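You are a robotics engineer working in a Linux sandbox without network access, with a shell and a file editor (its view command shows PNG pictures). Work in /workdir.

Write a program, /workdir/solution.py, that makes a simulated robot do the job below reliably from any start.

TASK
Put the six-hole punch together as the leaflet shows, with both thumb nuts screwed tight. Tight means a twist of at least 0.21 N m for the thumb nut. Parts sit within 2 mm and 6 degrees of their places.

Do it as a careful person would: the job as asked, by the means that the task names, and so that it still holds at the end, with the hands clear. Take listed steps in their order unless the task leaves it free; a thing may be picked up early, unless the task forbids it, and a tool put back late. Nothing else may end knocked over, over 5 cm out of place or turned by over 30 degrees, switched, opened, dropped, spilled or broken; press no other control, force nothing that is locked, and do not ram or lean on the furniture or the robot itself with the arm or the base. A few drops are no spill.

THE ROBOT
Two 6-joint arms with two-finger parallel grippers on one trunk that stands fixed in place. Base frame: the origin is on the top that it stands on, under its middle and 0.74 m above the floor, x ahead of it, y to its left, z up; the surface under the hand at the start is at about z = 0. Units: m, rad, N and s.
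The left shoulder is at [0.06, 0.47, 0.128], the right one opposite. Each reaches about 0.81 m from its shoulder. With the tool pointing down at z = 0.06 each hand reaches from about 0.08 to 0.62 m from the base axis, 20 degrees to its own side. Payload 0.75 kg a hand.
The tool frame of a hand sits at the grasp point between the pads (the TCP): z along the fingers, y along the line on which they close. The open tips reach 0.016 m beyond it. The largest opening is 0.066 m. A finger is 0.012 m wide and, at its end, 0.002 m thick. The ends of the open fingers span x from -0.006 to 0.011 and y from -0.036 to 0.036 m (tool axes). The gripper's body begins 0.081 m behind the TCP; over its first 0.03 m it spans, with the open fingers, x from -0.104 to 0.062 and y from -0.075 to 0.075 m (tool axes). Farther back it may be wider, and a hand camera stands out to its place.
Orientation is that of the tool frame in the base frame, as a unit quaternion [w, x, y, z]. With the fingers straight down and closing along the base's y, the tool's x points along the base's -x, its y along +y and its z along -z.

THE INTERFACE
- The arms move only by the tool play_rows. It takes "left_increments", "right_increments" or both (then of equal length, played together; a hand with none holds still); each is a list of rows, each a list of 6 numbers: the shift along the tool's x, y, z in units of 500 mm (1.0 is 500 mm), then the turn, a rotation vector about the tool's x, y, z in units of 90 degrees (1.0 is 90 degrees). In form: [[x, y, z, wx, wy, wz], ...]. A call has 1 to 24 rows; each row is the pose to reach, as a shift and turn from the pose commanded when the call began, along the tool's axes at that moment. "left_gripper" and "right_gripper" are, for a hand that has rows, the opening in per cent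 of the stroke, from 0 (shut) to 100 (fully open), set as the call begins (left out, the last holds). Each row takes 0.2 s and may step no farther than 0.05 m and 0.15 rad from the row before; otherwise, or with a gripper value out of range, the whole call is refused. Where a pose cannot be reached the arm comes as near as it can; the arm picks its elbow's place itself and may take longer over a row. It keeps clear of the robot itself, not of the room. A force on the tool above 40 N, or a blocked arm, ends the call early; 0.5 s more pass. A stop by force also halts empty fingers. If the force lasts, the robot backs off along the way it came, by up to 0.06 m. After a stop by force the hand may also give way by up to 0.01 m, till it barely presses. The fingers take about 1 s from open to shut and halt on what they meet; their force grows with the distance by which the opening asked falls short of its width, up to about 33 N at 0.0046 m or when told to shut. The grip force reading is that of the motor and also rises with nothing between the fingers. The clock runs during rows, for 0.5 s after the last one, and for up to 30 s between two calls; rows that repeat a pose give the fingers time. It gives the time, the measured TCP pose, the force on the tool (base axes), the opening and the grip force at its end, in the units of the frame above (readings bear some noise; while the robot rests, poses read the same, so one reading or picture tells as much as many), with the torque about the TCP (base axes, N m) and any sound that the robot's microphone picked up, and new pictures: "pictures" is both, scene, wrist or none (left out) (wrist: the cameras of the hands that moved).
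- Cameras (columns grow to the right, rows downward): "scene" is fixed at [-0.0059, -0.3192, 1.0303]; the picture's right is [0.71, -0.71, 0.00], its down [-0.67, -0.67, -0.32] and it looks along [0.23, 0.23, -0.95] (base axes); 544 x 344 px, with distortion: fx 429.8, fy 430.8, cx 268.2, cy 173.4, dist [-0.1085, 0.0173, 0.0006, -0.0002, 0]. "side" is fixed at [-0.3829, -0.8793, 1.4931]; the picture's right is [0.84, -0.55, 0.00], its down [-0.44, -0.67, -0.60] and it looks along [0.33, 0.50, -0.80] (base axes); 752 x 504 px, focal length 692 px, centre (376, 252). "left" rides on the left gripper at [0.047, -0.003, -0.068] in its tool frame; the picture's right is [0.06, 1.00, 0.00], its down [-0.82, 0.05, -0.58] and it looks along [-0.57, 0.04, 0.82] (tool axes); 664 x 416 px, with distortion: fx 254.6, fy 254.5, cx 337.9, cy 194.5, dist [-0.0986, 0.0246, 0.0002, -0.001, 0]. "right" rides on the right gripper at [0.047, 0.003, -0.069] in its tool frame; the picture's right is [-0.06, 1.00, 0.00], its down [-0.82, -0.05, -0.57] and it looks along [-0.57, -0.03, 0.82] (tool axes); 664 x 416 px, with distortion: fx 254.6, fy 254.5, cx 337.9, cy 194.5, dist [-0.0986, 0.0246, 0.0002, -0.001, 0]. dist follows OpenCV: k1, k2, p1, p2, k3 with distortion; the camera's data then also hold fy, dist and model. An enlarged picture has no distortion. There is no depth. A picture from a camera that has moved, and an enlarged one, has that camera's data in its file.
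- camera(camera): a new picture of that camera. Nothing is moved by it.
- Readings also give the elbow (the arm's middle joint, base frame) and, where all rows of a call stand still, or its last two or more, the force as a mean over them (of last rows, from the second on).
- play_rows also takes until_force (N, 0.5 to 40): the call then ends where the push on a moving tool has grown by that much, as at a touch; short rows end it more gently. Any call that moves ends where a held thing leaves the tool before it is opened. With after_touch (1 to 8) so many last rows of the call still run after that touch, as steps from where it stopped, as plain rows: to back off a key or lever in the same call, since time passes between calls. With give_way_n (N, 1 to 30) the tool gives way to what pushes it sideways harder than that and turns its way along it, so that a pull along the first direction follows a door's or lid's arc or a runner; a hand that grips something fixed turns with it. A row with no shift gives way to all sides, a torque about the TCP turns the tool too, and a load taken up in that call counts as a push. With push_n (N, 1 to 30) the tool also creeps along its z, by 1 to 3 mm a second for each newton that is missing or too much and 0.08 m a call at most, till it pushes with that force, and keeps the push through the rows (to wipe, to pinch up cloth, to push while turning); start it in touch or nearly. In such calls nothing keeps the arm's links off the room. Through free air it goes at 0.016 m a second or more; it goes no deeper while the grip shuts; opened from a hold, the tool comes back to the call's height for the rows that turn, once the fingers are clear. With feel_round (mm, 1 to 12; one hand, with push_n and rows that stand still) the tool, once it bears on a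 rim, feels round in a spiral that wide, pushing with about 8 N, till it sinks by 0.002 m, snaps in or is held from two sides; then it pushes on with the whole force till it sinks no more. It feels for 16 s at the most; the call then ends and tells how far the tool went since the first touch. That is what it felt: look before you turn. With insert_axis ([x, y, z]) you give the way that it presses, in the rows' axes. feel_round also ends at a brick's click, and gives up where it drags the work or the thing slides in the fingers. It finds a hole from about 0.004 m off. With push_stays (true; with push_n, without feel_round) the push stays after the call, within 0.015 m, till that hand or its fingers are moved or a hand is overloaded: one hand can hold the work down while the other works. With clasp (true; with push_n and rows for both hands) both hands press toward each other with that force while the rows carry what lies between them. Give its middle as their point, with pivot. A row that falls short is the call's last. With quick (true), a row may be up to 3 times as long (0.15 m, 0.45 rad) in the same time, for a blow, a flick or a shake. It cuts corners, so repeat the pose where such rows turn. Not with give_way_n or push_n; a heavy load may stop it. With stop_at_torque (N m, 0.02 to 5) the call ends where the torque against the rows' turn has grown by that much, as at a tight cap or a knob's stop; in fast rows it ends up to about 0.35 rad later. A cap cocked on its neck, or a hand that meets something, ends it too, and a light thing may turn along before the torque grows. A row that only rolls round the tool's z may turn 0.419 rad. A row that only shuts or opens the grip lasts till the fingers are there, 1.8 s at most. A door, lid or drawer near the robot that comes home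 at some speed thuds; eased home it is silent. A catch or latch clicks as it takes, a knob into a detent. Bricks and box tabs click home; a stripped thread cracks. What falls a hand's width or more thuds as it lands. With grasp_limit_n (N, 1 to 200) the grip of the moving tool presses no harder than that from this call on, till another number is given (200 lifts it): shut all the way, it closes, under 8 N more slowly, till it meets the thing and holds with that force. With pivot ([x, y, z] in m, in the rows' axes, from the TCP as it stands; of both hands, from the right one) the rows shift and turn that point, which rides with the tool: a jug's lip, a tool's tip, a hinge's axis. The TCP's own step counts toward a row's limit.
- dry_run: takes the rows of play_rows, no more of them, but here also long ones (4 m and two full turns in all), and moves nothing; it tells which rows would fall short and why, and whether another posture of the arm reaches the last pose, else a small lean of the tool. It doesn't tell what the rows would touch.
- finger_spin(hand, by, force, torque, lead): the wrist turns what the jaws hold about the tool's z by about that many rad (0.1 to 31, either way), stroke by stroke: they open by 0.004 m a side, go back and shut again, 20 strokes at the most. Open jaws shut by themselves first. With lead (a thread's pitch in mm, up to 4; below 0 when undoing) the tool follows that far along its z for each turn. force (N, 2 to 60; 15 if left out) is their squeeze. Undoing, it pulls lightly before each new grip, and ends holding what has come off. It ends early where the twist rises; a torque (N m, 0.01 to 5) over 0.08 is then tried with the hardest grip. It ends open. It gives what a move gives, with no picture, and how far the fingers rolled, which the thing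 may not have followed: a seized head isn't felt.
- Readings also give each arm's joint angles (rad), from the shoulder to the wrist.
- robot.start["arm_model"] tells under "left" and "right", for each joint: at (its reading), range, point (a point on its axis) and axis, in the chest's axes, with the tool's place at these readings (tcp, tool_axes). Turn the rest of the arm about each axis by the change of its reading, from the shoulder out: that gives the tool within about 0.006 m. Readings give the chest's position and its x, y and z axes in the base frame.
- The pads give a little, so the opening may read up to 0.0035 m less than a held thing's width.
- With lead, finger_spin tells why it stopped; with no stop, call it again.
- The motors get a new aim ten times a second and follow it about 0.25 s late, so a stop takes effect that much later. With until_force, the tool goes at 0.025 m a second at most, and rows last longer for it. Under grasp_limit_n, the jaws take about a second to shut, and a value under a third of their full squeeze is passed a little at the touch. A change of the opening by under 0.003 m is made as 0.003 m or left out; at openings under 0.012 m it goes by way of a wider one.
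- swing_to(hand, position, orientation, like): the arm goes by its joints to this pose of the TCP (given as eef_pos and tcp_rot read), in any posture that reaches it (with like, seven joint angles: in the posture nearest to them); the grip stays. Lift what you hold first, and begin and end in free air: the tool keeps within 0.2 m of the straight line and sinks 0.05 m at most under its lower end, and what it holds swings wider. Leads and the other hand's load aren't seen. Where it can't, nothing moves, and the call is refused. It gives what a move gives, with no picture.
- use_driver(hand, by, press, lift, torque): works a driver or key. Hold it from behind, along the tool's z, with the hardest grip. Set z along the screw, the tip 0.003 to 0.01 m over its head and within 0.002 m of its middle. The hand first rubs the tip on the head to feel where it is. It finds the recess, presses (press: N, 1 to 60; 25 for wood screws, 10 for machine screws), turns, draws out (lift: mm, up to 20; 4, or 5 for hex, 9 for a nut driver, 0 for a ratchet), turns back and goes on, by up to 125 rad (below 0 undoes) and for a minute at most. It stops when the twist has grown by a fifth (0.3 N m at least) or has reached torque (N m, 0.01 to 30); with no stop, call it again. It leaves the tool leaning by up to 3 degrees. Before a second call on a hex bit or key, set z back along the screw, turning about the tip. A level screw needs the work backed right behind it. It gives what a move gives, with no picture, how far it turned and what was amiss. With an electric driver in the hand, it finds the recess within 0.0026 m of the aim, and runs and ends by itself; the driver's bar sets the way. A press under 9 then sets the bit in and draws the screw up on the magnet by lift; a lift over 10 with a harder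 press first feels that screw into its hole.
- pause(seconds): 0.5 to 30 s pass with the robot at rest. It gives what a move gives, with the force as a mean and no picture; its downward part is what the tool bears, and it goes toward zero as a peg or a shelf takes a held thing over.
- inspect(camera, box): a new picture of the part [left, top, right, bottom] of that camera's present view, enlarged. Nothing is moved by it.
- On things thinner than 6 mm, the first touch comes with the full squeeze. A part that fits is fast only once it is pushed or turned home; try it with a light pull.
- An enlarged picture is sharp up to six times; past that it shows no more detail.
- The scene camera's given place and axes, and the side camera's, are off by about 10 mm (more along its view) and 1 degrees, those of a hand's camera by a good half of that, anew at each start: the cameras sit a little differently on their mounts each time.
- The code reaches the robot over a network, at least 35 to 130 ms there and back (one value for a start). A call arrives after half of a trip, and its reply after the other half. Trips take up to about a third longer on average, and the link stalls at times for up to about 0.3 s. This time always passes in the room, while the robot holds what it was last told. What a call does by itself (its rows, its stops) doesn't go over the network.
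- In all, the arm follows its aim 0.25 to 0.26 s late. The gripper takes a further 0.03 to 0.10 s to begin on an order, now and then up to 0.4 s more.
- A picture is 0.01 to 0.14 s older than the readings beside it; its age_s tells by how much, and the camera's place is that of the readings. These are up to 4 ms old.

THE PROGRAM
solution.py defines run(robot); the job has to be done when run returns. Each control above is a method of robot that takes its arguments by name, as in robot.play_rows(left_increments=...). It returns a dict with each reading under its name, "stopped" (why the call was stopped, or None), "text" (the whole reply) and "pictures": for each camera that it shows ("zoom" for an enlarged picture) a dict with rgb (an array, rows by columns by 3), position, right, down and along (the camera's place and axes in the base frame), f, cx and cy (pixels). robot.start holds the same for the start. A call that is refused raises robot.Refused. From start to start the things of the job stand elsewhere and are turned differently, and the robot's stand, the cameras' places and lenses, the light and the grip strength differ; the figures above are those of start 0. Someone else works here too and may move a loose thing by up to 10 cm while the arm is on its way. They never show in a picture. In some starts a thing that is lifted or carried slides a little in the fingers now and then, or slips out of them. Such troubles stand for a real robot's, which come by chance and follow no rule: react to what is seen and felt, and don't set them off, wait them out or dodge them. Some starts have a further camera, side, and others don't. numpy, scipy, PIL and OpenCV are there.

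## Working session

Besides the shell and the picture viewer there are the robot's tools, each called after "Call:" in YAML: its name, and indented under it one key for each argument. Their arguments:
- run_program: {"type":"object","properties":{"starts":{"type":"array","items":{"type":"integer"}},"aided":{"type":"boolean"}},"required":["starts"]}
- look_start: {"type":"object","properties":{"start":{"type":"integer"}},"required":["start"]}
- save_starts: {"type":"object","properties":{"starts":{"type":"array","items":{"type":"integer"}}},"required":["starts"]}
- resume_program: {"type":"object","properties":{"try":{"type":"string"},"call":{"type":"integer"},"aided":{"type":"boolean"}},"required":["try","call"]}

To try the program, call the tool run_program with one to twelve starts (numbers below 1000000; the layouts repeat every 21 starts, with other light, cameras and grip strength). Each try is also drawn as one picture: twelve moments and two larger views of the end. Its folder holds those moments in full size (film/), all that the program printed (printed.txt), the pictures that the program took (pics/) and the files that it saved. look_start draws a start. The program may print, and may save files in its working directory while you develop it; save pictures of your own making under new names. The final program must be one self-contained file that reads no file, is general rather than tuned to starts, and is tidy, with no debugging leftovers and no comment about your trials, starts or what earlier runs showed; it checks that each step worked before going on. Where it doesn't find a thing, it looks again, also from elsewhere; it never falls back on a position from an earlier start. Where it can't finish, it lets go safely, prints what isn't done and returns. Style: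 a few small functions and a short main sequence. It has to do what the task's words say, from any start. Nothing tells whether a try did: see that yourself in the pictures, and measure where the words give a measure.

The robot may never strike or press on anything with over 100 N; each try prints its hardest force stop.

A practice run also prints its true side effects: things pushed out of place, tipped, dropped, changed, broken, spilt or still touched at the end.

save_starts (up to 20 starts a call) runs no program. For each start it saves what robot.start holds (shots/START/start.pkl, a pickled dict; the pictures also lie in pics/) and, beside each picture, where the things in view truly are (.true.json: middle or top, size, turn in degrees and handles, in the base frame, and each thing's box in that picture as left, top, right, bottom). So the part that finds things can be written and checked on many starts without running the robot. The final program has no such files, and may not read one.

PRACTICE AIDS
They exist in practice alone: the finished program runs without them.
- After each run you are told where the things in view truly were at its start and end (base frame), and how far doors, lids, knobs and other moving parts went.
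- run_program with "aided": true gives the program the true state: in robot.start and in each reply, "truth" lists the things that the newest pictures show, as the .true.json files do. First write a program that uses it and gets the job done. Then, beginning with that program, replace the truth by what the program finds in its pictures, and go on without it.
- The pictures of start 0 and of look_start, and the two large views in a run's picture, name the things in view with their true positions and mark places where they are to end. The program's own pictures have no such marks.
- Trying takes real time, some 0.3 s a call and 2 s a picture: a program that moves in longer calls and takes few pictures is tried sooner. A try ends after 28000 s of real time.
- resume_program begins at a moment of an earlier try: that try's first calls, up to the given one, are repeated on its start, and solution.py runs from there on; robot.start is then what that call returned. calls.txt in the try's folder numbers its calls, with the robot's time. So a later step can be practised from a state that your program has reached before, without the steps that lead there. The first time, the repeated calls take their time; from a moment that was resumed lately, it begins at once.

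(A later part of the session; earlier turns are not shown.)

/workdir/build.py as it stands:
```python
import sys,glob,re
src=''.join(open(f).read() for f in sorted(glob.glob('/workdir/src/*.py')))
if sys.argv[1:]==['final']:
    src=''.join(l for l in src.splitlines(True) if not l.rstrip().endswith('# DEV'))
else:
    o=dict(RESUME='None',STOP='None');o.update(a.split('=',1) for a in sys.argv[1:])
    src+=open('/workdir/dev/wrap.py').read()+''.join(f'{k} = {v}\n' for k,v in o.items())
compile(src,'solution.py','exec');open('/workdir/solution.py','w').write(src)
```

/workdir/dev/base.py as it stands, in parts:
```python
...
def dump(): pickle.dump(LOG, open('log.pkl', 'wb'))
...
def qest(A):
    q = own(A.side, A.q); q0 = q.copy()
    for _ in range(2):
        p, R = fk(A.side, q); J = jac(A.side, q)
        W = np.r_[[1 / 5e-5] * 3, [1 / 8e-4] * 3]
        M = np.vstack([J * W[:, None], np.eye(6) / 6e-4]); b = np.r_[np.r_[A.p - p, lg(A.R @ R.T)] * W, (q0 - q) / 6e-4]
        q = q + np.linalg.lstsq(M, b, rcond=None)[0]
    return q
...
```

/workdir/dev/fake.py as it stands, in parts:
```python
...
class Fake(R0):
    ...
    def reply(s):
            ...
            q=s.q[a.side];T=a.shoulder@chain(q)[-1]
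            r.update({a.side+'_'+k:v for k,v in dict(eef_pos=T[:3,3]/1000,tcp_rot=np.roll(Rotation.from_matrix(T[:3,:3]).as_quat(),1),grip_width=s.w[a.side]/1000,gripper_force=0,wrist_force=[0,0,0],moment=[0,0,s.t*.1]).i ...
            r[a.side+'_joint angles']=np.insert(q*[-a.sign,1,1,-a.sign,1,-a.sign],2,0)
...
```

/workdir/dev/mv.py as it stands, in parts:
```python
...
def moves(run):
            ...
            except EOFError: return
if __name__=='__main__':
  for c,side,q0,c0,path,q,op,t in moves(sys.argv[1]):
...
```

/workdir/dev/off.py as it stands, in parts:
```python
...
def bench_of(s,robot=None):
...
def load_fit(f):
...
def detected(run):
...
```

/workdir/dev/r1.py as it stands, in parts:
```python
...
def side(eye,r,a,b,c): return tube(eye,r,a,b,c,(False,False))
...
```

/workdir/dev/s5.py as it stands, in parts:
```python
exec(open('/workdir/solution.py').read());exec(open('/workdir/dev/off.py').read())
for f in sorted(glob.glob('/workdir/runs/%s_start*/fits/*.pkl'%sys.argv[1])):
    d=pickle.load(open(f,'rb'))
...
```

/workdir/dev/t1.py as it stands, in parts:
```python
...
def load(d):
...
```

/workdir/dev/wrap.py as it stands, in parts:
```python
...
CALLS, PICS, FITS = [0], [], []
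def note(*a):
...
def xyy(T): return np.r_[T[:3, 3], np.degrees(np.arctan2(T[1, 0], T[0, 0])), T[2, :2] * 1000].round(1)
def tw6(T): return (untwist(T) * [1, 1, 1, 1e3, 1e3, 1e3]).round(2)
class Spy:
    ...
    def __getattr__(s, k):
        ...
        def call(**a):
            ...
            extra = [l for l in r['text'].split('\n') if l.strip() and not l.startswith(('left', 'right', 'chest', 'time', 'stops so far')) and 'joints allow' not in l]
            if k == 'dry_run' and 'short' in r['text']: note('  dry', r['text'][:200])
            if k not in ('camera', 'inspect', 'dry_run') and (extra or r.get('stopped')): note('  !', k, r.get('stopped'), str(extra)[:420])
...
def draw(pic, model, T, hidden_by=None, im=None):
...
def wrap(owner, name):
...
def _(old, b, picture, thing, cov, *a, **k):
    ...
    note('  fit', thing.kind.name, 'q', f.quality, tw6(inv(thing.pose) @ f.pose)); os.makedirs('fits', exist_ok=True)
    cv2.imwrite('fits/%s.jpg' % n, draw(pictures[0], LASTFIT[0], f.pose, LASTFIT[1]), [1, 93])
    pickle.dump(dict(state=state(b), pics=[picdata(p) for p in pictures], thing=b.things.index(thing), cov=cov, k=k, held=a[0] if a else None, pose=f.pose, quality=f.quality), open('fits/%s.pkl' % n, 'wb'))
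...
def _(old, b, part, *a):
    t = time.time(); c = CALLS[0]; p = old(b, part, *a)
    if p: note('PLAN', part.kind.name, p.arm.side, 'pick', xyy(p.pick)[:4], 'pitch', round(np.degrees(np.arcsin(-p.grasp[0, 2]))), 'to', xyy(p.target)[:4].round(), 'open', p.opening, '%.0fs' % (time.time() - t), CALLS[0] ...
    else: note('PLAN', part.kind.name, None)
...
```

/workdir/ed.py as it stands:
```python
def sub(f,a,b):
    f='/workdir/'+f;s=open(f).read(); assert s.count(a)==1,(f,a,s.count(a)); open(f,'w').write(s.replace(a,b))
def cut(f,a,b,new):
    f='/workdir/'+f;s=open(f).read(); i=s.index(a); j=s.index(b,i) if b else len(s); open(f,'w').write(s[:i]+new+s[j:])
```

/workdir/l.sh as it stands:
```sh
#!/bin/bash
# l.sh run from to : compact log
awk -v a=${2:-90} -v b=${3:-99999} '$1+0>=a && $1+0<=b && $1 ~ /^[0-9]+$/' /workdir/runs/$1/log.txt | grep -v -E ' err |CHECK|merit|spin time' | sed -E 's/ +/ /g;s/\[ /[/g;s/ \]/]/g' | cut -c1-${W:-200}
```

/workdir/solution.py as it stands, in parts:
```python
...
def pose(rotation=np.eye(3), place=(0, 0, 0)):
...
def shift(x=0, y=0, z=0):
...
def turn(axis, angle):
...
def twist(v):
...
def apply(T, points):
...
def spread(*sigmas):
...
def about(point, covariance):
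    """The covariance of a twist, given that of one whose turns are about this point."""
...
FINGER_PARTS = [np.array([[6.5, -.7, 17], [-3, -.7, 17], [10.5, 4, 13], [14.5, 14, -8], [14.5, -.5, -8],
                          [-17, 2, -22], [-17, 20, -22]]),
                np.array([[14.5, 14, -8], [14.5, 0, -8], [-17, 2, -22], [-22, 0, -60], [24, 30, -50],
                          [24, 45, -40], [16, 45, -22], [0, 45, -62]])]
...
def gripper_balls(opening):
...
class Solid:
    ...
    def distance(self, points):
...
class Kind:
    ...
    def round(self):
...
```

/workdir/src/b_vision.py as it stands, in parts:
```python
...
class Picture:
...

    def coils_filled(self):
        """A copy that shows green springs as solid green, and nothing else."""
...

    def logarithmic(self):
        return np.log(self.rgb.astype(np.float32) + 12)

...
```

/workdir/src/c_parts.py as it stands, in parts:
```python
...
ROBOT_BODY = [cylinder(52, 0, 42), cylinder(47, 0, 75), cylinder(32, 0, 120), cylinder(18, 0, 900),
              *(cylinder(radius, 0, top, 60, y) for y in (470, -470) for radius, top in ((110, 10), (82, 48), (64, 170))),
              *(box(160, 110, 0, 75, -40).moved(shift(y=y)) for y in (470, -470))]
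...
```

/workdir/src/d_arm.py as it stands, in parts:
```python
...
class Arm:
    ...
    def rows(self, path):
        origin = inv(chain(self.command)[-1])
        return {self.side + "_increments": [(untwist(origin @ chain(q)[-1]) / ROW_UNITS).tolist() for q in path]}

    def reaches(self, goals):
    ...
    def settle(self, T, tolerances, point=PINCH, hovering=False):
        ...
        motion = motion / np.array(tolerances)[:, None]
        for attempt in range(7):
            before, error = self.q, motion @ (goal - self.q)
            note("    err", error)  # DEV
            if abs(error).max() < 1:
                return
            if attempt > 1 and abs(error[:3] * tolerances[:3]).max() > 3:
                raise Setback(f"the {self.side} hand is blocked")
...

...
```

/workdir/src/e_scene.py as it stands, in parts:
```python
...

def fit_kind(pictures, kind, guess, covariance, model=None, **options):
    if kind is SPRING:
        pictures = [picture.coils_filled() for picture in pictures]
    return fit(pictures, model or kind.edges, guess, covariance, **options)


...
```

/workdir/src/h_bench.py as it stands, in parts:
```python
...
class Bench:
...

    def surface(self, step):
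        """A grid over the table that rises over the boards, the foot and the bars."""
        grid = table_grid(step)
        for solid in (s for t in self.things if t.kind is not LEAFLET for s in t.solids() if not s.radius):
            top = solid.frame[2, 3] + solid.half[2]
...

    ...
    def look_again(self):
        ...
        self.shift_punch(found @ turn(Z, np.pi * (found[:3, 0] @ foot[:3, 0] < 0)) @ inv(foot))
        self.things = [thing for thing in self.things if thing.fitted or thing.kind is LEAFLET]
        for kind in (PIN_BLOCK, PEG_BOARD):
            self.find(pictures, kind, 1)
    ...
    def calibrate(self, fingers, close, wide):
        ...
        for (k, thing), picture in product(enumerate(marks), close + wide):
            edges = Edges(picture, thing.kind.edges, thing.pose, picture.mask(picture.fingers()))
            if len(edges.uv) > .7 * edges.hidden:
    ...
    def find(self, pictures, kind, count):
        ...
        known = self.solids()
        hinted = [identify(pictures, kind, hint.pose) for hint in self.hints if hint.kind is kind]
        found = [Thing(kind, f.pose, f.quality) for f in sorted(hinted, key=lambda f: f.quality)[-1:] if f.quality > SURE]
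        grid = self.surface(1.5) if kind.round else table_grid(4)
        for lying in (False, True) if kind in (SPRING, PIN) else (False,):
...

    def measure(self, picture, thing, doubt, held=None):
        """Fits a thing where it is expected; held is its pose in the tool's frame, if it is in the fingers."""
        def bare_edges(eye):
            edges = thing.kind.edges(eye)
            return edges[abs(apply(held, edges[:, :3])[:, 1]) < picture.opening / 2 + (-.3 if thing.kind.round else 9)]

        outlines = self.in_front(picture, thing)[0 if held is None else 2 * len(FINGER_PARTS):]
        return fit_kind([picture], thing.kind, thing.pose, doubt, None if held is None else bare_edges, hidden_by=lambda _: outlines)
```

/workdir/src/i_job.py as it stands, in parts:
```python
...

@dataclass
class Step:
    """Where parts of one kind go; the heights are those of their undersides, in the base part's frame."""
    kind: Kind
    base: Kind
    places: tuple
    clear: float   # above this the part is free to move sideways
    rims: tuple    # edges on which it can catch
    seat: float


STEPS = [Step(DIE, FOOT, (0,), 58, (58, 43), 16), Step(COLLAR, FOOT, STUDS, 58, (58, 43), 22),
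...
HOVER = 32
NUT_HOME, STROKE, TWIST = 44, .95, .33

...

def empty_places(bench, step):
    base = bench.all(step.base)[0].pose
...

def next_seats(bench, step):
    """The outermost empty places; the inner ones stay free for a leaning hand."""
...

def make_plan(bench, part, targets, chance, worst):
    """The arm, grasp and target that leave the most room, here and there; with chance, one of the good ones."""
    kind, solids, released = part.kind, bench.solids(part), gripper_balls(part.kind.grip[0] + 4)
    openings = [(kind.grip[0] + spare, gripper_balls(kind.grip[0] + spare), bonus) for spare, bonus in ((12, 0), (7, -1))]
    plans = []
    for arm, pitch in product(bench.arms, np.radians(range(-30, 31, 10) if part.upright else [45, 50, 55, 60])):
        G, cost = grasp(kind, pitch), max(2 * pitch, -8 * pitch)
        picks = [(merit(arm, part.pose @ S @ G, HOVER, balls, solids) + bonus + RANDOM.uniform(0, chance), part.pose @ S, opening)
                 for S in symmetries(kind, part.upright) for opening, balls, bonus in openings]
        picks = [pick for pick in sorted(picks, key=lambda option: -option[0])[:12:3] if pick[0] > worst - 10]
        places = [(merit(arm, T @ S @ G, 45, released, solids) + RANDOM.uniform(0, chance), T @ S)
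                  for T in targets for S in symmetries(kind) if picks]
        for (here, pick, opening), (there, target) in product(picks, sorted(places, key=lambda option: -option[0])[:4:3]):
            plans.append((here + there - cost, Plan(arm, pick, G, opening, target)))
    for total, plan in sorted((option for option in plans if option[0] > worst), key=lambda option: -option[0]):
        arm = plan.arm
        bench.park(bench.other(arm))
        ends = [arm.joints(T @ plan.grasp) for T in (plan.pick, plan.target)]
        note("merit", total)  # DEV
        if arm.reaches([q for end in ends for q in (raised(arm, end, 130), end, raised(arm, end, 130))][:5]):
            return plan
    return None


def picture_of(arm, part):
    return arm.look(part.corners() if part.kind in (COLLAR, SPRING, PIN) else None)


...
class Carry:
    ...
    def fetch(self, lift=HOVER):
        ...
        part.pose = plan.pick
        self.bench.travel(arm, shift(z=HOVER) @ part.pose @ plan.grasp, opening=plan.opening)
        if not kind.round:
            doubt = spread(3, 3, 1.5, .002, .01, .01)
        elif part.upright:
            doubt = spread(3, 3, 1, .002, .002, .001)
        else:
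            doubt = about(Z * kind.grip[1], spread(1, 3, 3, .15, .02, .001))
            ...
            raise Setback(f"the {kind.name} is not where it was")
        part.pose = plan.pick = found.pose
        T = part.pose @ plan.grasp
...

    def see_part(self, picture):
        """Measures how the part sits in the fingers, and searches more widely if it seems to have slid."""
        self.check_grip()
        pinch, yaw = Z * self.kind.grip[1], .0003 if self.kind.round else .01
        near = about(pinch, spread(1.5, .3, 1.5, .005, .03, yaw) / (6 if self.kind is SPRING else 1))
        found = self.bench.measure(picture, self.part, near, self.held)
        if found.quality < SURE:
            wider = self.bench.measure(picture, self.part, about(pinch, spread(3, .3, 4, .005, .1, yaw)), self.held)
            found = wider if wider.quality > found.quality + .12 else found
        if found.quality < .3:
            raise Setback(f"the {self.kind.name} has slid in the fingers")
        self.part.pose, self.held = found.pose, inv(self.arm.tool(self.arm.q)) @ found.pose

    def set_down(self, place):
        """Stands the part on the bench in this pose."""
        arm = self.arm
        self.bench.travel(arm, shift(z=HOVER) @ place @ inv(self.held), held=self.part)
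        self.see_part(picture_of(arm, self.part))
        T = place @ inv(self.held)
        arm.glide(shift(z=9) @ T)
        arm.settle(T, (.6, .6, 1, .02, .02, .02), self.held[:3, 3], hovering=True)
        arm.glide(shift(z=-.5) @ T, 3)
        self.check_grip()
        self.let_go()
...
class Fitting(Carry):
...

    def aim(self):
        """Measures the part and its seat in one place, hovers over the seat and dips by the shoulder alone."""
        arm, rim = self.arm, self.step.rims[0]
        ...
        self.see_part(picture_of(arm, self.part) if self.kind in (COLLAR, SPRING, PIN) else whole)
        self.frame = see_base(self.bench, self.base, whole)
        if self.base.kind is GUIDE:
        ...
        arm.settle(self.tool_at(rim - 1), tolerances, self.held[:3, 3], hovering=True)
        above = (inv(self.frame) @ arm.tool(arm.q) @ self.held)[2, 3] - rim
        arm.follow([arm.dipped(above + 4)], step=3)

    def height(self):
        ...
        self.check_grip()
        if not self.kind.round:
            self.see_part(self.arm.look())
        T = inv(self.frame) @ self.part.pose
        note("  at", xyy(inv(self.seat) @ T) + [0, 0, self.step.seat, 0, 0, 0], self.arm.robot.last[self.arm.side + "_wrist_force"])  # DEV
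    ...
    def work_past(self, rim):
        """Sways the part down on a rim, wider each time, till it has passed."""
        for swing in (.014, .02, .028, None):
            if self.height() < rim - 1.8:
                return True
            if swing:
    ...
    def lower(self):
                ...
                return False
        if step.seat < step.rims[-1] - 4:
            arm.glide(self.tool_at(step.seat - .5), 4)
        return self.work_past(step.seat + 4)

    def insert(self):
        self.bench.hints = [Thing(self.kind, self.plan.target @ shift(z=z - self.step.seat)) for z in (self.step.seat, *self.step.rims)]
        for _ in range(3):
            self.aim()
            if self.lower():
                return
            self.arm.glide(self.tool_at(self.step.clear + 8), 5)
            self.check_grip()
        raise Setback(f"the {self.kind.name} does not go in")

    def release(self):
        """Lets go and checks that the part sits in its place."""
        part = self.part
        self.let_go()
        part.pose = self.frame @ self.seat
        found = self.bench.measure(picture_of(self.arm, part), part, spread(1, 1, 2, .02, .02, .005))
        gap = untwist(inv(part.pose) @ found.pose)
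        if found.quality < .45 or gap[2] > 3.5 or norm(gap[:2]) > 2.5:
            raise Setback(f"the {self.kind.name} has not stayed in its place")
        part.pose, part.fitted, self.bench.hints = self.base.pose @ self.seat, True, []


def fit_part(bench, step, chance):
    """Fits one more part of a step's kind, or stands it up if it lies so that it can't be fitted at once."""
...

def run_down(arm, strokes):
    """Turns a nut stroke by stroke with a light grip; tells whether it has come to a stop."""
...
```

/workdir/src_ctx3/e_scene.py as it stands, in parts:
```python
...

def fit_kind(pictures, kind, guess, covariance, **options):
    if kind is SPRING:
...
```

```bash
cd /workdir && export OMP_NUM_THREADS=1; cp -r src src_ctx5a; python3 - <<'E'
from ed import *
cut('src/b_vision.py','    def coils_filled','    def logarithmic','''    def green(self):
        image = cv2.GaussianBlur(self.logarithmic(), (0, 0), .7)
        return ramp(image @ np.float32(GREEN) - .5 * np.maximum(image[..., 2] - image[..., 1], 0), .05, .3)

    def coils_filled(self):
        """A copy that shows green springs as solid green, and nothing else."""
        gap = 1 + 2 * int(self.focal[0] / 90 + 1)
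        green = cv2.morphologyEx(self.green(), cv2.MORPH_CLOSE, cv2.getStructuringElement(cv2.MORPH_ELLIPSE, (gap, gap)))
        filled = copy(self)
        filled.rgb = np.uint8(100 + green[..., None] * [-50, 50, 0])
        return filled

''')
s=open('src/b_vision.py').read().rstrip('\n')+'''


def fit_coil(picture, guess, covariance, free):
    """The pose near a guess at which a drawing of a spring's wire best covers the green in a close picture."""
    turns = np.linspace(0, 7, 99)
    wire = np.c_[5.76 * np.cos(2 * np.pi * turns), 5.76 * np.sin(2 * np.pi * turns), np.interp(turns, (.55, 6.45), (.6, 19.4))]
    T = inv(picture.camera()) @ guess
    scale = 5 * apply(T, Z * 10)[2] / picture.focal[0]
    corner = picture.pixels(apply(T, Z * 10)) * scale - 90
    seen, free = (cv2.warpAffine(np.float32(image), np.c_[np.eye(2) * scale, -corner], (180, 180))
                  for image in (cv2.GaussianBlur(picture.green(), (0, 0), .4 / scale), free))

    def drawn(v, phase):
        uv = picture.pixels(apply(T @ twist([*v[:5], 0]) @ turn(Z, phase + v[5]), wire)) * scale - corner
        fine = cv2.polylines(np.zeros((540, 540), np.uint8), [np.int32(48 * uv + 16)], False, 255, 16, shift=4)
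        return cv2.resize(fine, (180, 180), interpolation=cv2.INTER_AREA) / np.float32(255)

    free = free * cv2.dilate(drawn(np.zeros(6), 0), np.ones((61, 61)))
    prior, steps, fits = inv(covariance + spread(0, 0, 0, 0, 0, .5)), np.array([.15, .15, .15, .012, .012, .05]), []
    for phase in np.arange(8) * np.pi / 4:
        v = np.zeros(6)
        for blur in (8, 8, 6, 4, 3, 2, 2, 1.3, 1, 1):
            gaps = np.array([cv2.GaussianBlur((seen - drawn(v + step, phase)) * free, (0, 0), blur)[::2, ::2].ravel()
                             for step in (0, *np.diag(steps))])
            slope = (gaps[0] - gaps[1:]) / steps[:, None]
            v = v + np.linalg.solve(slope @ slope.T + prior, slope @ gaps[0] - prior @ v)
        misfit = np.sum((free * (seen - drawn(v, phase))) ** 2)
        share = (np.sum(free * np.maximum(seen, drawn(v, phase))) - misfit) / (np.sum(free * np.maximum(seen, drawn(v, phase))) + 100)
        fits.append((misfit + 4 * v @ prior @ v, Fit(guess @ twist([*v[:5], 0]), slope @ slope.T, share ** 3)))
    return min(fits, key=lambda option: option[0])[1]


'''
open('src/b_vision.py','w').write(s)
cut('src/h_bench.py','    def measure(self',None,'''    def measure(self, picture, thing, doubt, held=None):
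        """Fits a thing where it is expected; held is its pose in the tool's frame, if it is in the fingers."""
        def bare_edges(eye):
            edges = thing.kind.edges(eye)
            return edges[abs(apply(held, edges[:, :3])[:, 1]) < picture.opening / 2 + (-.3 if thing.kind.round else 9)]

        outlines = self.in_front(picture, thing)
        if thing.kind is SPRING:
            return fit_coil(picture, thing.pose, doubt, picture.mask(outlines))
        if held is None:
            return fit([picture], thing.kind.edges, thing.pose, doubt, lambda _: outlines)
        return fit([picture], bare_edges, thing.pose, doubt, lambda _: outlines[2 * len(FINGER_PARTS):])


''')
sub('src/e_scene.py','def fit_kind(pictures, kind, guess, covariance, model=None, **options):','def fit_kind(pictures, kind, guess, covariance, **options):')
sub('src/e_scene.py','model or kind.edges','kind.edges')
sub('dev/wrap.py',"cv2.imwrite('fits/%s.jpg' % n, draw(pictures[0], LASTFIT[0], f.pose, LASTFIT[1]), [1, 93])","cv2.imwrite('fits/%s.jpg' % n, draw(pictures[0], SPRING.edges, f.pose) if thing.kind is SPRING else draw(pictures[0], LASTFIT[0], f.pose, LASTFIT[1]), [1, 93])")
E
python3 build.py; cat > dev/s7.py <<'E'
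exec(open('/workdir/solution.py').read());exec(open('/workdir/dev/off.py').read())
R=dict(pick=[],seat=[],held=[])
for f in sorted(glob.glob('/workdir/runs/013_start*/fits/*_spring.pkl')):
    b,P,t,d=load_fit(f);p=P[0];free=p.mask(b.in_front(p,t))
    k='held' if d['held'] is not None else 'seat' if t.pose[2,3]>35 else 'pick'
    cov=dict(held=about(Z*13,spread(1.5,.3,.25,.005,.1,0)),seat=spread(1,1,3,.02,.02,0),pick=spread(3,3,3,.002,.002,0))[k]
    r=fit_coil(p,t.pose,cov,free);P0=shift(z=13*(k=='held'));g=tw6(inv(t.pose@P0)@r.pose@P0);R[k].append([r.quality,*g[:5],tw6(inv(t.pose)@d['pose'])[2]])
    if r.quality<.6 or k=='held' and abs(g[0])>1.1: print(k,f[18:-11],'%.2f'%r.quality,g)
for k,v in R.items(): v=np.array(v);print(k,len(v),np.median(v,0),1.48*np.median(abs(v-np.median(v,0)),0))
print(np.array(R['seat'])[:,3])
E
python3 dev/s7.py
```

```text
seat start1/fits/0504 0.32 [ 4.97 -0.32  2.71 50.53 34.55  0.  ]
seat start1/fits/0568 0.42 [ 0.63 -0.3   1.18 -4.29 -6.21 -0.  ]
held start7/fits/0538 0.59 [  0.82  -0.07  -0.79   1.1  146.81   0.  ]
pick 39 [ 0.87  0.5   0.05 -1.04  0.32  0.06 -0.58] [0.03 0.37 0.24 1.08 0.36 0.4  0.84]
seat 38 [ 0.84 -0.13  0.06 -0.33 14.12  5.01  0.91] [ 0.02  0.36  0.38  0.9  11.09 10.54  0.81]
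held 45 [ 0.73  0.23  0.06 -0.06  1.65  0.03  0.12] [0.06 0.36 0.09 0.1  0.87 8.55 0.74]
[-1.16 -0.51 -0.12 -1.27  0.04  1.74 -0.77  2.71  1.18 -0.79 -0.95 -0.46  1.28 -0.64 -1.06  0.27 -1.12 -2.48  0.61 -0.56  0.03 -0.27 -0.94  0.    0.65  0.28  0.67  0.1  -1.44 -0.69 -0.77 -1.23  0.34
  0.08 -1.93 -0.27 -0.39  0.39]
```

```bash
cd /workdir && export OMP_NUM_THREADS=1; cat > dev/s8.py <<'E'
exec(open('/workdir/dev/mv.py').read().split("if __name__")[0])
for run in sorted(glob.glob('/workdir/runs/%s_start*'%sys.argv[1])):
    M=list(moves(os.path.basename(run)));out=[]
    for f in sorted(glob.glob(run+'/fits/*_spring.pkl')):
        d=pickle.load(open(f,'rb'));c=int(f[-15:-11])
        if d['held'] is None: continue
        b=bench_of(d['state']);g=[m for m in M if m[0]<c and m[6]>20][-1];i=M.index(g) if 0 else [k for k,m in enumerate(M) if m is g][0];g=M[i+1]
        j=[k for k,m in enumerate(M) if m[0]>c and m[1]==g[1] and m[6]>16][0];r=M[j-1];a=b.arms[g[1]=='right']
        fg=glob.glob(run+'/fits/%04d_guide.pkl'%(c-1))
        if not fg: continue
        fr=pickle.load(open(fg[0],'rb'))['pose'];pg=apply(a.tool(g[5]),PINCH);pr=apply(inv(fr)@a.tool(r[5]),PINCH)
        bel=pg[2]-apply(inv(d['held']),PINCH)[2]
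        out.append('(%d,%d) table %.1f bel %.1f n%d'%(pg[0],pg[1],pg[2]-(pr[2]-11),bel,r[0]-c))
    print(run[-8:],' | '.join(out))
E
python3 dev/s8.py 013
```

```text
3_start0 (81,256) table 0.2 bel -0.1 n5 | (45,242) table -1.7 bel 0.7 n21 | (45,242) table -1.3 bel 0.3 n8 | (-35,252) table -0.2 bel -0.9 n4 | (60,160) table -1.3 bel -0.6 n5 | (178,426) table -0.0 bel 0.0 n5 | (486,79) table 0.8 bel 0.6 n8
3_start1 (38,304) table 0.4 bel 0.3 n6 | (354,227) table -1.7 bel -0.1 n8
_start16 (95,211) table 0.5 bel 0.8 n5 | (341,177) table -0.1 bel -0.7 n6 | (15,189) table -0.1 bel 0.3 n9 | (441,55) table 0.3 bel -0.7 n4 | (429,151) table -0.4 bel -2.0 n5 | (458,-9) table -0.2 bel -0.8 n5
3_start2 (79,270) table -1.1 bel -1.2 n10 | (118,193) table -0.4 bel -0.8 n7 | (171,367) table -1.1 bel -1.3 n4 | (50,83) table -0.6 bel -1.0 n42 | (50,83) table -0.4 bel -1.5 n24 | (50,83) table -0.4 bel -1.6 n11 | (388,282) table 0.9 bel 0.4 n3 | (110,54) table -3.3 bel -2.0 n8
3_start3 
3_start5 (284,334) table 9.8 bel 10.0 n6 | (370,255) table -0.6 bel 0.0 n14 | (399,359) table 0.5 bel 0.7 n5 | (62,113) table 0.5 bel -0.1 n18 | (62,113) table 0.7 bel 0.1 n5 | (-37,218) table -0.9 bel -0.6 n6 | (459,274) table 0.5 bel 0.7 n10
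3_start7 (403,227) table 41.2 bel -0.7 n54 | (403,227) table 41.0 bel -0.1 n41 | (403,227) table 41.1 bel 0.8 n21 | (175,434) table -1.2 bel -0.4 n3 | (109,257) table -2.0 bel -0.9 n5 | (20,265) table -0.1 bel 0.1 n8 | (405,225) table -0.1 bel -0.8 n9 | (427,301) table -1.5 bel -0.9 n4
3_start9 (333,-61) table 0.8 bel 0.1 n6 | (328,100) table 0.6 bel 1.1 n5 | (289,185) table -1.6 bel -0.4 n12 | (345,346) table -0.7 bel 0.1 n14 | (393,223) table 0.5 bel -0.3 n9 | (428,90) table -0.0 bel -0.2 n7
```

```bash
cd /workdir && export OMP_NUM_THREADS=1; W=130 ./l.sh 013_start2 463 520 | grep -v guide; python3 - <<'E'
exec(open('/workdir/solution.py').read())
for k in (DIE,GUIDE,PRESS,PIN):
    B=gripper_balls(k.grip[0]+12);B=B[B[:,2]<-30]
    print(k.name,[(p,round(min(np.min(s.distance(apply(grasp(k,np.radians(p)),B[:,:3]))-B[:,3]) for s in k.solids))) for p in range(-30,31,10)])
E
```

```text
 464 PLAN spring left pick [50.7 84.7 0.2 45.] pitch 10 to [185. -53. 41. 73.] open 25 3s 1
 467 fit spring q 0.73 [-0.14 -0.07 -1.22 0.98 -0.66 -0.]
 470 settle 1 [-0.1 -0.61 -0.49] [-1. 0. -2.]
 471 grip 0 11.0 33.5
 475 fit spring q 0.48 [0.37 -0.03 -0.46 0.02 -13.04 -0.]
 475 fit spring q 0.52 [0.31 -0.01 -0.04 -1.18 -28.56 -0.]
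 482 settle 4 [0.37 -0.23 -0.05] [7. 1. -3.]
 483 at [0.1 -0.4 13.4 -0.2 8.2 1.9] [-1.3, 3.6, -0.8]
 485 at [-1.5 1.4 13.2 -0.3 -4.9 -4.5] [-1.0, 1.6, 0.4]
 487 at [-2.9 3.4 13.1 -0.4 -10.7 1.6] [-0.8, -1.4, 4.3]
 489 at [-0.8 1.9 13.1 -0.3 -4.5 0.4] [-0.8, -0.3, 0.3]
 493 fit spring q 0.52 [0.1 0.02 -0.13 -0.09 -4.13 0.]
 493 fit spring q 0.52 [0.01 0.03 0.35 -1.05 -14.84 -0.]
 495 settle 0 [-0.13 -0.2 -0.03] [6. 4. -3.]
 496 at [0.3 0.2 12.9 -0.1 6.7 6.5] [0.0, -0.5, 0.1]
 498 at [-2.1 -0.3 12.8 0.1 -9.5 0.8] [1.2, -3.1, 4.7]
 500 at [-0.6 0.8 12.8 0.1 -4.9 0.9] [-1.0, -1.2, 3.6]
 502 at [-1.2 2.8 12.7 -0.1 -7.3 3.4] [-0.5, -2.0, 2.3]
 506 fit spring q 0.52 [-0.05 0.02 0.09 -0.16 1.57 0.]
 506 fit spring q 0.52 [-0.18 0.02 0.7 -1.05 -8.3 0.]
 514 settle 6 [0.36 0. -0.05] [4. 1. -3.]
 515 at [0.7 -0.1 13. -0.2 7.6 2.7] [-2.1, 6.4, -1.7]
 517 at [0.6 0.6 9.9 0.1 -0.8 3.2] [0.7, -3.3, 0.3]
 517 at [0.6 0.6 9.9 0.1 -0.8 3.2] [0.7, -3.3, 0.3]
 518 grip 18 17.9 0.0
 520 fit spring q 0.63 [-0.45 0.06 1.48 -5.64 -14.73 -0.]
die plate [(-30, 28), (-20, 36), (-10, 41), (0, 45), (10, 40), (20, 34), (30, 26)]
guide bar [(-30, -10), (-20, -6), (-10, 8), (0, 24), (10, 24), (20, 12), (30, 2)]
press bar [(-30, 33), (-20, 34), (-10, 36), (0, 36), (10, 36), (20, 34), (30, 33)]
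pin [(-30, 39), (-20, 40), (-10, 40), (0, 40), (10, 40), (20, 39), (30, 39)]
```

```bash
cd /workdir && export OMP_NUM_THREADS=1; python3 - <<'E'
from ed import *
# --- arm
sub('src/d_arm.py','''        origin = inv(chain(self.command)[-1])
        return {self.side + "_increments": [(untwist(origin @ chain(q)[-1]) / ROW_UNITS).tolist() for q in path]}
''','''        origin, rows = inv(chain(self.command)[-1]), [np.zeros(6)]
        for q in path:
            row = untwist(origin @ chain(q)[-1])
            rows.append(min(row, row - np.r_[0, 0, 0, 2 * np.pi * unit(row[3:])], key=lambda r: norm(r - rows[-1])))
        return {self.side + "_increments": (rows[1:] / ROW_UNITS).tolist()}
''')
sub('src/d_arm.py','''        for attempt in range(7):
            before, error = self.q, motion @ (goal - self.q)
''','''        misses = 0
        for _ in range(7):
            before, error = self.q, motion @ (goal - self.q)
            misses = (misses + 1) * (abs(error[:3] * tolerances[:3]).max() > 3)
''')
sub('src/d_arm.py','if attempt > 1 and abs(error[:3] * tolerances[:3]).max() > 3:','if misses > 2:')
sub('src/c_parts.py','((110, 10), (82, 48), (64, 170))','((110, 10), (82, 48), (78, 170))')
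# --- bench
sub('src/h_bench.py','''    def surface(self, step):
        """A grid over the table that rises over the boards, the foot and the bars."""
        grid = table_grid(step)
''','''    def surface(self, grid):
        """Lifts points of the table onto the boards, the foot and the bars."""
''')
sub('src/h_bench.py','self.surface(1.5) if','self.surface(table_grid(1.5)) if')
sub('src/h_bench.py','''        hinted = [identify(pictures, kind, hint.pose) for hint in self.hints if hint.kind is kind]
        found = [Thing(kind, f.pose, f.quality) for f in sorted(hinted, key=lambda f: f.quality)[-1:] if f.quality > SURE]
''','''        hinted, found = [identify(pictures, kind, self.things[0].pose @ hint.pose) for hint in self.hints if hint.kind is kind], []
        for thing in (Thing(kind, f.pose, f.quality) for f in sorted(hinted, key=lambda f: -f.quality) if f.quality > .45):
            found += [thing] * vacant(thing.middle, [], found)
''')
sub('src/h_bench.py','''        self.things = [thing for thing in self.things if thing.fitted or thing.kind is LEAFLET]
''','''        for thing in self.all(PIN, fitted=True) or self.all(SPRING, fitted=True):
            thing.quality = identify(pictures, thing.kind, thing.pose).quality
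            thing.fitted = thing.quality > .25
        self.things = [thing for thing in self.things if thing.fitted or thing.kind is LEAFLET]
''')
# --- job
sub('src/i_job.py','NUT_HOME, STROKE, TWIST = 44, .95, .33','NUT_HOME, STROKE = 44, .95\nLEAST_TWIST, FULL_TWIST = .31, .4  # N m as read; the wrist\'s friction is part of the reading')
sub('src/i_job.py','''        G, cost = grasp(kind, pitch), max(2 * pitch, -8 * pitch)
''','''        G, cost = grasp(kind, pitch), max(2 * pitch, -8 * pitch)
        if any(np.min(solid.distance(apply(G, body[:, :3])) - body[:, 3]) < 7 for solid in kind.solids):
            continue
''')
sub('src/i_job.py','''    plans = []
''','''    body, plans = released[released[:, 2] < -30], []
''')
sub('src/i_job.py','''        if not kind.round:
            doubt = spread(3, 3, 1.5, .002, .01, .01)
        elif part.upright:
            doubt = spread(3, 3, 1, .002, .002, .001)
''','''        above = part.pose[2, 3] - self.bench.surface(part.pose[None, :3, 3] * [1, 1, 0])[0, 2]
        if not kind.round:
            doubt = spread(3, 3, 1.5, .002, .01, .01)
        elif part.upright and kind is SPRING and abs(above) < 2.5:
            part.pose, doubt = shift(z=-above) @ part.pose, spread(3, 3, .2, .002, .002, .001)
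        elif part.upright:
            doubt = spread(3, 3, 1, .002, .002, .001)
''')
cut('src/i_job.py','    def see_part(self','    def set_down','''    def see_part(self, picture):
        """Measures how the part sits in the fingers, and searches more widely if it seems to have slid."""
        self.check_grip()
        pinch = Z * self.kind.grip[1]

        def measured(along, down, lean):
            doubt = about(pinch, spread(along, .3, down, .005, lean, .0003 if self.kind.round else .01))
            return self.bench.measure(picture, self.part, doubt, self.held)

        if self.kind is SPRING:  # its distance doesn't show well, so it has either kept its height or slid straight down
            found = measured(1.5, .15, .1)
            if abs(apply(inv(self.part.pose) @ found.pose, pinch)[0]) > 1.3:
                found = measured(.2, 4, .1)
        else:
            found = measured(1.5, 1.5, .03)
            if found.quality < SURE:
                wider = measured(3, 4, .1)
                found = wider if wider.quality > found.quality + .12 else found
        if found.quality < .3:
            raise Setback(f"the {self.kind.name} has slid in the fingers")
        self.part.pose, self.held = found.pose, inv(self.arm.tool(self.arm.q)) @ found.pose

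''')
sub('src/i_job.py','''    def aim(self):
''','''    def aim(self, aside):
''')
sub('src/i_job.py','self.frame = see_base(self.bench, self.base, whole)','self.frame = see_base(self.bench, self.base, whole) @ shift(*aside)')
sub('src/i_job.py','''        above = (inv(self.frame) @ arm.tool(arm.q) @ self.held)[2, 3] - rim
        arm.follow([arm.dipped(above + 4)], step=3)
''','''        for _ in range(2):
            above = (inv(self.frame) @ arm.tool(arm.q) @ self.held)[2, 3] - rim
            if above > -2.3:
                arm.follow([arm.dipped(above + 4)], step=3)
''')
sub('src/i_job.py','''        if not self.kind.round:
            self.see_part(self.arm.look())
''','''        if self.kind not in (COLLAR, NUT, PIN):
            self.see_part(picture_of(self.arm, self.part))
''')
sub('src/i_job.py','''        for swing in (.014, .02, .028, None):
''','''        for swing in (.011, None) if self.kind is SPRING else (.014, .02, .028, None):
''')
sub('src/i_job.py','''            if self.height() < rim - 1.8:
''','''            if self.height() < rim - 1.7:
''')
sub('src/i_job.py','''        if step.seat < step.rims[-1] - 4:
            arm.glide(self.tool_at(step.seat - .5), 4)
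        return self.work_past(step.seat + 4)
''','''        if step.seat > step.rims[-1] - 4:
            return True
        arm.glide(self.tool_at(step.seat - .5), 4)
        return self.work_past(step.seat + 4)
''')
cut('src/i_job.py','    def insert(self','def fit_part','''    def insert(self):
        """Aims at the seat, and if the part doesn't go in, a little to each side of it."""
        for aside in ((0, 0), (0, 0), (.7, 0), (-.7, 0), (0, .7), (0, -.7)):
            self.aim(aside)
            if self.lower():
                return
            self.arm.glide(self.tool_at(self.step.clear + 8), 5)
            self.check_grip()
        raise Setback(f"the {self.kind.name} does not go in")

    def release(self):
        """Lets go and checks that the part sits in its place; steel on steel shows only a part of its outline."""
        part = self.part
        self.let_go()
        part.pose = self.frame @ self.seat
        found = self.bench.measure(picture_of(self.arm, part), part, spread(1, 1, 1.5, .05, .05, .005))
        if found.quality < (.55 if self.kind is SPRING else .28) or not seated(found.pose, part.pose, 3):
            raise Setback(f"the {self.kind.name} has not stayed in its place")
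        part.pose, part.fitted = self.base.pose @ self.seat, True


''')
sub('src/i_job.py','''def next_seats(''','''def seated(T, seat, tolerance):
    gap = inv(seat) @ T
    return gap[2, 3] < tolerance and norm(gap[:2, 3]) < tolerance and norm(gap[:2, 2]) < .12


def next_seats(''')
cut('src/i_job.py','def run_down',None,'''def run_down(arm, strokes, way=1):
    """Turns a nut stroke by stroke with a light grip; tells whether it has come to a stop."""
    middle, options = arm.command[5], dict(grasp_limit_n=12, stop_at_torque=.1) if way > 0 else {}
    for _ in range(strokes):
        arm.roll(middle - way * STROKE, NUT.grip[0] + 6)
        stopped = arm.roll(middle + way * STROKE, 0, 80, **options)
        note("  stroke", stopped, arm.q[5] - middle, arm.opening, arm.moment) if stopped else 0  # DEV
        if stopped:
            break
    arm.roll(middle, NUT.grip[0] + 6, grasp_limit_n=200)
    return stopped


def twist_home(arm):
    """Turns a nut on in small steps with the hardest grip; tells the greatest twist that it has borne."""
    middle = arm.command[5]
    arm.roll(middle - STROKE)
    arm.roll(middle - STROKE / 2)
    idle, greatest = arm.moment, 0
    arm.grip(0)
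    while greatest < FULL_TWIST and arm.command[5] < middle + STROKE:
        arm.roll(arm.command[5] + .05)
        greatest = max(greatest, arm.moment - idle)
        note("  twist %.3f %.3f" % (arm.command[5] - middle, arm.q[5] - arm.command[5]), arm.moment, idle, arm.opening)  # DEV
    arm.roll(arm.command[5] - .03)
    arm.roll(middle, NUT.grip[0] + 6)
    return greatest


def tighten(bench, nut):
    """Screws a nut that sits on its stud down, with the hand upright and the fingers clear of the guide bar's post."""
    foot, G, balls, solids = bench.things[0], grasp(NUT, 0), gripper_balls(36), bench.solids(nut)
    seats = [shift(*apply(inv(foot.pose), nut.pose[:3, 3])) @ S for S in symmetries(FOOT)]
    arm, seat = max(product(bench.arms, seats), key=lambda option: min(
        merit(option[0], foot.pose @ option[1] @ turn(Z, yaw) @ G, HOVER, balls, solids) for yaw in (-1, 0, 1)))
    bench.focus, borne = nut.middle, 0
    bench.travel(arm, shift(z=15) @ foot.pose @ seat @ G, opening=NUT.grip[0] + 8)
    try:
        for _ in range(12):
            picture = arm.look()
            frame = see_base(bench, foot, picture)
            nut.pose = frame @ seat
            found = bench.measure(picture, nut, spread(.6, .6, 2, .005, .005, .001))
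            note("nut", xyy(inv(frame) @ found.pose))  # DEV
            nut.fitted = found.quality > .4
            if not nut.fitted:
                raise Setback("a thumb nut is not on its stud")
            seat[2, 3] = (inv(frame) @ found.pose)[2, 3]
            nut.pose, nut.tight = foot.pose @ seat, borne > LEAST_TWIST and seat[2, 3] < NUT_HOME + 1.8
            if nut.tight:
                return
            T = frame @ seat @ shift(z=-.5) @ G
            arm.glide(T)
            arm.settle(T, (.4, .4, 1, .01, .01, .05), 0 * Z)
            stopped, low = run_down(arm, 6), seat[2, 3] < NUT_HOME + 4
            borne = twist_home(arm) if stopped and low else 0
            if stopped and not low:
                run_down(arm, 3, way=-1)
        raise Setback("a thumb nut does not come tight")
    finally:
        arm.grip(NUT.grip[0] + 8, grasp_limit_n=200)
        arm.rise(HOVER)


def undone(bench):
    return [step for step in STEPS if empty_places(bench, step)]


def recover(bench):
    """Looks the bench over again; a part that has reached its seat after all counts as fitted."""
    step = undone(bench)[0]
    base = inv(bench.things[0].pose) @ bench.all(step.base)[0].pose
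    places = [base @ shift(x) for x in empty_places(bench, step)]
    bench.hints = [Thing(step.kind, place @ shift(z=z)) for place in places for z in (step.seat, *step.rims)]
    bench.look_again()
    for part, place in product(bench.all(step.kind, fitted=False), places):
        seat = bench.things[0].pose @ place @ shift(z=step.seat)
        if part.quality > .5 and seated(part.pose, seat, 1.6):
            part.pose, part.fitted = seat, True


def run(robot):
    bench, setbacks, lost = Bench(robot), 0, False
    bench.start()
    while undone(bench) and setbacks < 4:
        try:
            slack_nuts = [nut for nut in bench.all(NUT, fitted=True) if not nut.tight]
            if lost:
                recover(bench)
            elif slack_nuts:
                tighten(bench, slack_nuts[0])
            else:
                fit_part(bench, undone(bench)[0], min(setbacks, 2))
            lost = False
        except (Setback, robot.Refused) as setback:
            note("SETBACK", setback)  # DEV
            setbacks, lost = setbacks + 1, True
    for arm in bench.arms:
        bench.park(arm)
''')
sub('dev/fake.py',"moment=[0,0,s.t*.1]","moment=[0,0,s.t*.1]")
E
python3 build.py && for r in 009_start16 009_start9 009_start0 010_start7; do timeout 250 python3 dev/fake.py $r; grep -E "PLAN guide|SETB|Error" v/fake_$r/log.txt; done
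```

```text
time 979 calls 561 cpu 22
-4.34 0.62 2.86 4.02 5.66 5.22 4.27 4.93 3.84 0.87 0.99 1.26 -0.39 2.48 3.2 2.53 3.07 2.6 3.33
  72 PLAN guide bar right pick [ 327.2 -153.8   11.6   91.4] pitch 0 to [184. -44.  30.  88.] open 42 0s 1
time 963 calls 561 cpu 21
-0.94 -0.05 1.29 -19.12 4.76 5.53 3.41 3.37 4.24 3.52 3.03 2.69 2.69 3.37 2.26 2.2 1.6 3.14 3.1
  72 PLAN guide bar right pick [105.1 -25.7   0.2  88.2] pitch 0 to [198. -36.  30.  89.] open 42 0s 2
time 1009 calls 577 cpu 23
-0.68 0.61 2.21 -2.4 3.98 5.57 5.16 5.76 5.49 3.85 4.57 1.73 3.06 2.29 2.78 -1.06 1.91 0.42 3.26
  74 PLAN guide bar left pick [ 330.3   63.    12.8 -101.8] pitch 20 to [151.  31.  30. -96.] open 37 0s 1
time 996 calls 570 cpu 21
-0.71 0.6 1.81 -2.83 4.2 5.94 4.06 5.93 4.92 2.24 5.42 3.46 0.67 1.06 1.47 0.3 0.47 1.31 3.34
  75 PLAN guide bar left pick [346.5  40.3  12.1  89.3] pitch 20 to [189.  65.  30. -84.] open 37 0s 2
```

```bash
cd /workdir && export OMP_NUM_THREADS=1; cat > dev/s9.py <<'E'
exec(open('/workdir/solution.py').read());exec(open('/workdir/dev/off.py').read())
for run in ('009_start9','009_start0','009_start16'):
  b=bench_of(detected(run));g=b.all(GUIDE)[0];B=gripper_balls(37);print(run,xyy(g.pose))
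  for arm in b.arms:
    for k,S in enumerate(symmetries(GUIDE)):
        o=[]
        for p in (-10,0,10,20):
            T=g.pose@S@grasp(GUIDE,np.radians(p));P=apply(T,B[:,:3]);sol=b.solids(g);d=[np.min(s.distance(P)-B[:,3]) for s in sol];i=int(np.argmin(d));j=np.argmin(sol[i].distance(P)-B[:,3])
            o.append('%d: m%.0f gap %.0f s%d %s'%(p,merit(arm,T,HOVER,B,sol),d[i],i,B[j,:3].round().astype(int)))
        print(arm.side[0],k,' | '.join(o))
E
python3 dev/s9.py; ./m.py 2 1 shots/9/pics/000_scene.png runs/013_start9/film/*0[34]* 2>&1 | tail -1; ls runs/013_start9/film
```

```text
009_start9 [105.1 -25.7   0.2  88.2  -0.9   1. ]
l 0 -10: m-inf gap -5 s2 [-42  69 -89] | 0: m-inf gap -5 s2 [-14  69 -89] | 10: m-inf gap -5 s2 [  0  69 -89] | 20: m-inf gap -5 s2 [ 14  69 -89]
l 1 -10: m-21 gap -4 s2 [ 14 -69 -89] | 0: m-23 gap -5 s2 [ 28 -69 -89] | 10: m-23 gap -5 s2 [ 42 -69 -89] | 20: m-22 gap -5 s2 [ 56 -69 -89]
r 0 -10: m-22 gap -5 s2 [-42  69 -89] | 0: m-21 gap -5 s2 [-14  69 -89] | 10: m-23 gap -5 s2 [  0  69 -89] | 20: m-23 gap -5 s2 [ 14  69 -89]
r 1 -10: m-inf gap -4 s2 [ 14 -69 -89] | 0: m-inf gap -5 s2 [ 28 -69 -89] | 10: m-inf gap -5 s2 [ 42 -69 -89] | 20: m-inf gap -5 s2 [ 56 -69 -89]
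009_start0 [330.3  63.   12.8  78.2  -0.3 -10. ]
l 0 -10: m-9 gap -1 s27 [  1 -35 -17] | 0: m-8 gap -1 s27 [  1 -35 -17] | 10: m-8 gap -1 s27 [  1 -35 -17] | 20: m-3 gap 1 s27 [  1 -35 -17]
l 1 -10: m-9 gap -1 s27 [  1  35 -17] | 0: m-8 gap -1 s27 [  1  35 -17] | 10: m-7 gap -1 s27 [  1  35 -17] | 20: m-3 gap 1 s27 [  1  35 -17]
r 0 -10: m-9 gap -1 s27 [  1 -35 -17] | 0: m-inf gap -1 s27 [  1 -35 -17] | 10: m-inf gap -1 s27 [  1 -35 -17] | 20: m-inf gap 1 s27 [  1 -35 -17]
r 1 -10: m-inf gap -1 s27 [  1  35 -17] | 0: m-inf gap -1 s27 [  1  35 -17] | 10: m-9 gap -1 s27 [  1  35 -17] | 20: m-5 gap 1 s27 [  1  35 -17]
009_start16 [ 327.2 -153.8   11.6  -88.6  -79.3   17.7]
l 0 -10: m-inf gap 8 s28 [ 11 -26   4] | 0: m-inf gap 8 s28 [ -6 -26   4] | 10: m-inf gap 7 s28 [ -6 -26   4] | 20: m-inf gap 6 s28 [ -6 -26   4]
l 1 -10: m-inf gap 7 s28 [11 26  4] | 0: m-inf gap 8 s28 [11 26  4] | 10: m-inf gap 8 s28 [-6 26  4] | 20: m-inf gap 7 s28 [-6 26  4]
r 0 -10: m1 gap 8 s28 [ 11 -26   4] | 0: m2 gap 8 s28 [ -6 -26   4] | 10: m2 gap 7 s28 [ -6 -26   4] | 20: m2 gap 6 s28 [ -6 -26   4]
r 1 -10: m2 gap 7 s28 [11 26  4] | 0: m2 gap 8 s28 [11 26  4] | 10: m2 gap 8 s28 [-6 26  4] | 20: m2 gap 7 s28 [-6 26  4]
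00_0s.png
01_56s.png
02_98s.png
03_189s.png
04_268s.png
05_418s.png
06_602s.png
07_875s.png
08_1022s.png
09_1260s.png
10_1476s.png
11_1742s.png
```

```bash
cd /workdir && export OMP_NUM_THREADS=1; python3 - <<'E'
from ed import *
cut('src/i_job.py','@dataclass\nclass Plan','def empty_places','''@dataclass
class Plan:
    arm: Arm
    pick: np.ndarray    # the part's pose, turned so that the grasp suits it
    opening: float
    aside: float        # how far the closing fingers draw a bar out of a tight spot
    grasp: np.ndarray
    target: np.ndarray  # the pose that the part is to have


''')
cut('src/i_job.py','def make_plan','def picture_of','''def make_plan(bench, part, targets, chance, worst):
    """The arm, grasp and target that leave the most room, here and there; with chance, one of the good ones."""
    kind, solids, width = part.kind, bench.solids(part), part.kind.grip[0]
    ways = [(width + 12, 0, 0), (width + 7, 0, 1)] + [(width + 23, aside, 5) for aside in (-8, 8) if not kind.round]
    balls = {opening: gripper_balls(opening) for opening in (width + 4, *(way[0] for way in ways))}
    body, plans = balls[width + 4][balls[width + 4][:, 2] < -30], []
    for arm, pitch in product(bench.arms, np.radians(range(-30, 31, 10) if part.upright else [45, 50, 55, 60])):
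        G, lean = grasp(kind, pitch), max(2 * pitch, -8 * pitch)
        if any(np.min(solid.distance(apply(G, body[:, :3])) - body[:, 3]) < 7 for solid in kind.solids):
            continue
        picks = ranked(((merit(arm, part.pose @ S @ shift(y=aside) @ G, HOVER, balls[opening], solids) - cost, part.pose @ S, opening, aside)
                        for S in symmetries(kind, part.upright) for opening, aside, cost in ways), worst - 10, chance)
        places = ranked(((merit(arm, T @ S @ G, 45, balls[width + 4], solids), T @ S)
                         for T in targets for S in symmetries(kind) if picks), worst - 10, chance)
        plans += [(here + there - lean, Plan(arm, *pick, G, target))
                  for (here, *pick), (there, target) in product(picks[:12:3 if kind.round else 1], places[:4:3])]
    for total, plan in ranked(plans, worst):
        arm = plan.arm
        bench.park(bench.other(arm))
        ends = [arm.joints(T @ plan.grasp) for T in (plan.pick @ shift(y=plan.aside), plan.target)]
        note("merit", total)  # DEV
        if arm.reaches([q for end in ends for q in (raised(arm, end, 130), end, raised(arm, end, 130))][:5]):
            return plan
    return None


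''')
sub('src/i_job.py','def make_plan(','''def ranked(options, worst, chance=0):
    """The options whose first entry, with some chance added, is above the worst; the best first."""
    options = [(worth + RANDOM.uniform(0, chance), *rest) for worth, *rest in options]
    return sorted((option for option in options if option[0] > worst), key=lambda option: -option[0])


def make_plan(''')
sub('src/i_job.py','shift(z=HOVER) @ part.pose @ plan.grasp, opening','shift(z=HOVER) @ part.pose @ shift(y=plan.aside) @ plan.grasp, opening')
sub('src/i_job.py','part.pose = plan.pick = found.pose','part.pose = plan.pick = found.pose @ shift(y=plan.aside)')
sub('dev/wrap.py',"'open', p.opening,","'open', p.opening, p.aside,")
sub('dev/fake.py',"-p)<5]","-p)<9.5]")
# truth log in aided runs
sub('dev/wrap.py',"            if k == 'dry_run' and","""            if 'truth' in r:
                with open('truth.pkl', 'ab') as f: pickle.dump((CALLS[0], r['truth']), f)
            if k == 'dry_run' and""")
E
python3 build.py && for r in 009_start16 009_start9 009_start0 009_start3; do timeout 250 python3 dev/fake.py $r; grep -E "PLAN guide|SETB|Error" v/fake_$r/log.txt; done
```

```text
time 979 calls 561 cpu 21
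-4.34 0.62 2.86 4.02 5.66 5.22 4.27 4.93 3.84 0.87 0.99 1.26 -0.39 2.48 3.2 2.53 3.07 2.6 3.33
  72 PLAN guide bar right pick [ 327.2 -153.8   11.6   91.4] pitch 0 to [184. -44.  30.  88.] open 42 0 0s 1
time 964 calls 561 cpu 21
-0.94 -0.05 1.29 -2.7 4.76 5.53 3.41 3.37 4.24 3.52 3.03 2.69 2.69 3.37 2.26 2.2 1.6 3.14 3.1
  72 PLAN guide bar right pick [105.1 -25.7   0.2  88.2] pitch 0 to [198. -36.  30.  89.] open 53 -8 0s 2
time 1009 calls 577 cpu 23
-0.68 0.61 2.21 -2.4 3.98 5.57 5.16 5.76 5.49 3.85 4.57 1.73 3.06 2.29 2.78 -1.06 1.91 0.42 3.26
  74 PLAN guide bar left pick [ 330.3   63.    12.8 -101.8] pitch 20 to [151.  31.  30. -96.] open 37 0 0s 1
time 1011 calls 586 cpu 21
-1.1 3.01 2.89 -3.0 5.81 5.38 3.72 4.37 4.75 3.16 0.76 -0.78 4.33 3.48 3.27 3.29 2.19 1.79 2.4 3.04
  73 PLAN guide bar left pick [285.8  22.3  11.5 -87.5] pitch 20 to [127. -15.  30. -95.] open 37 0 0s 1
```

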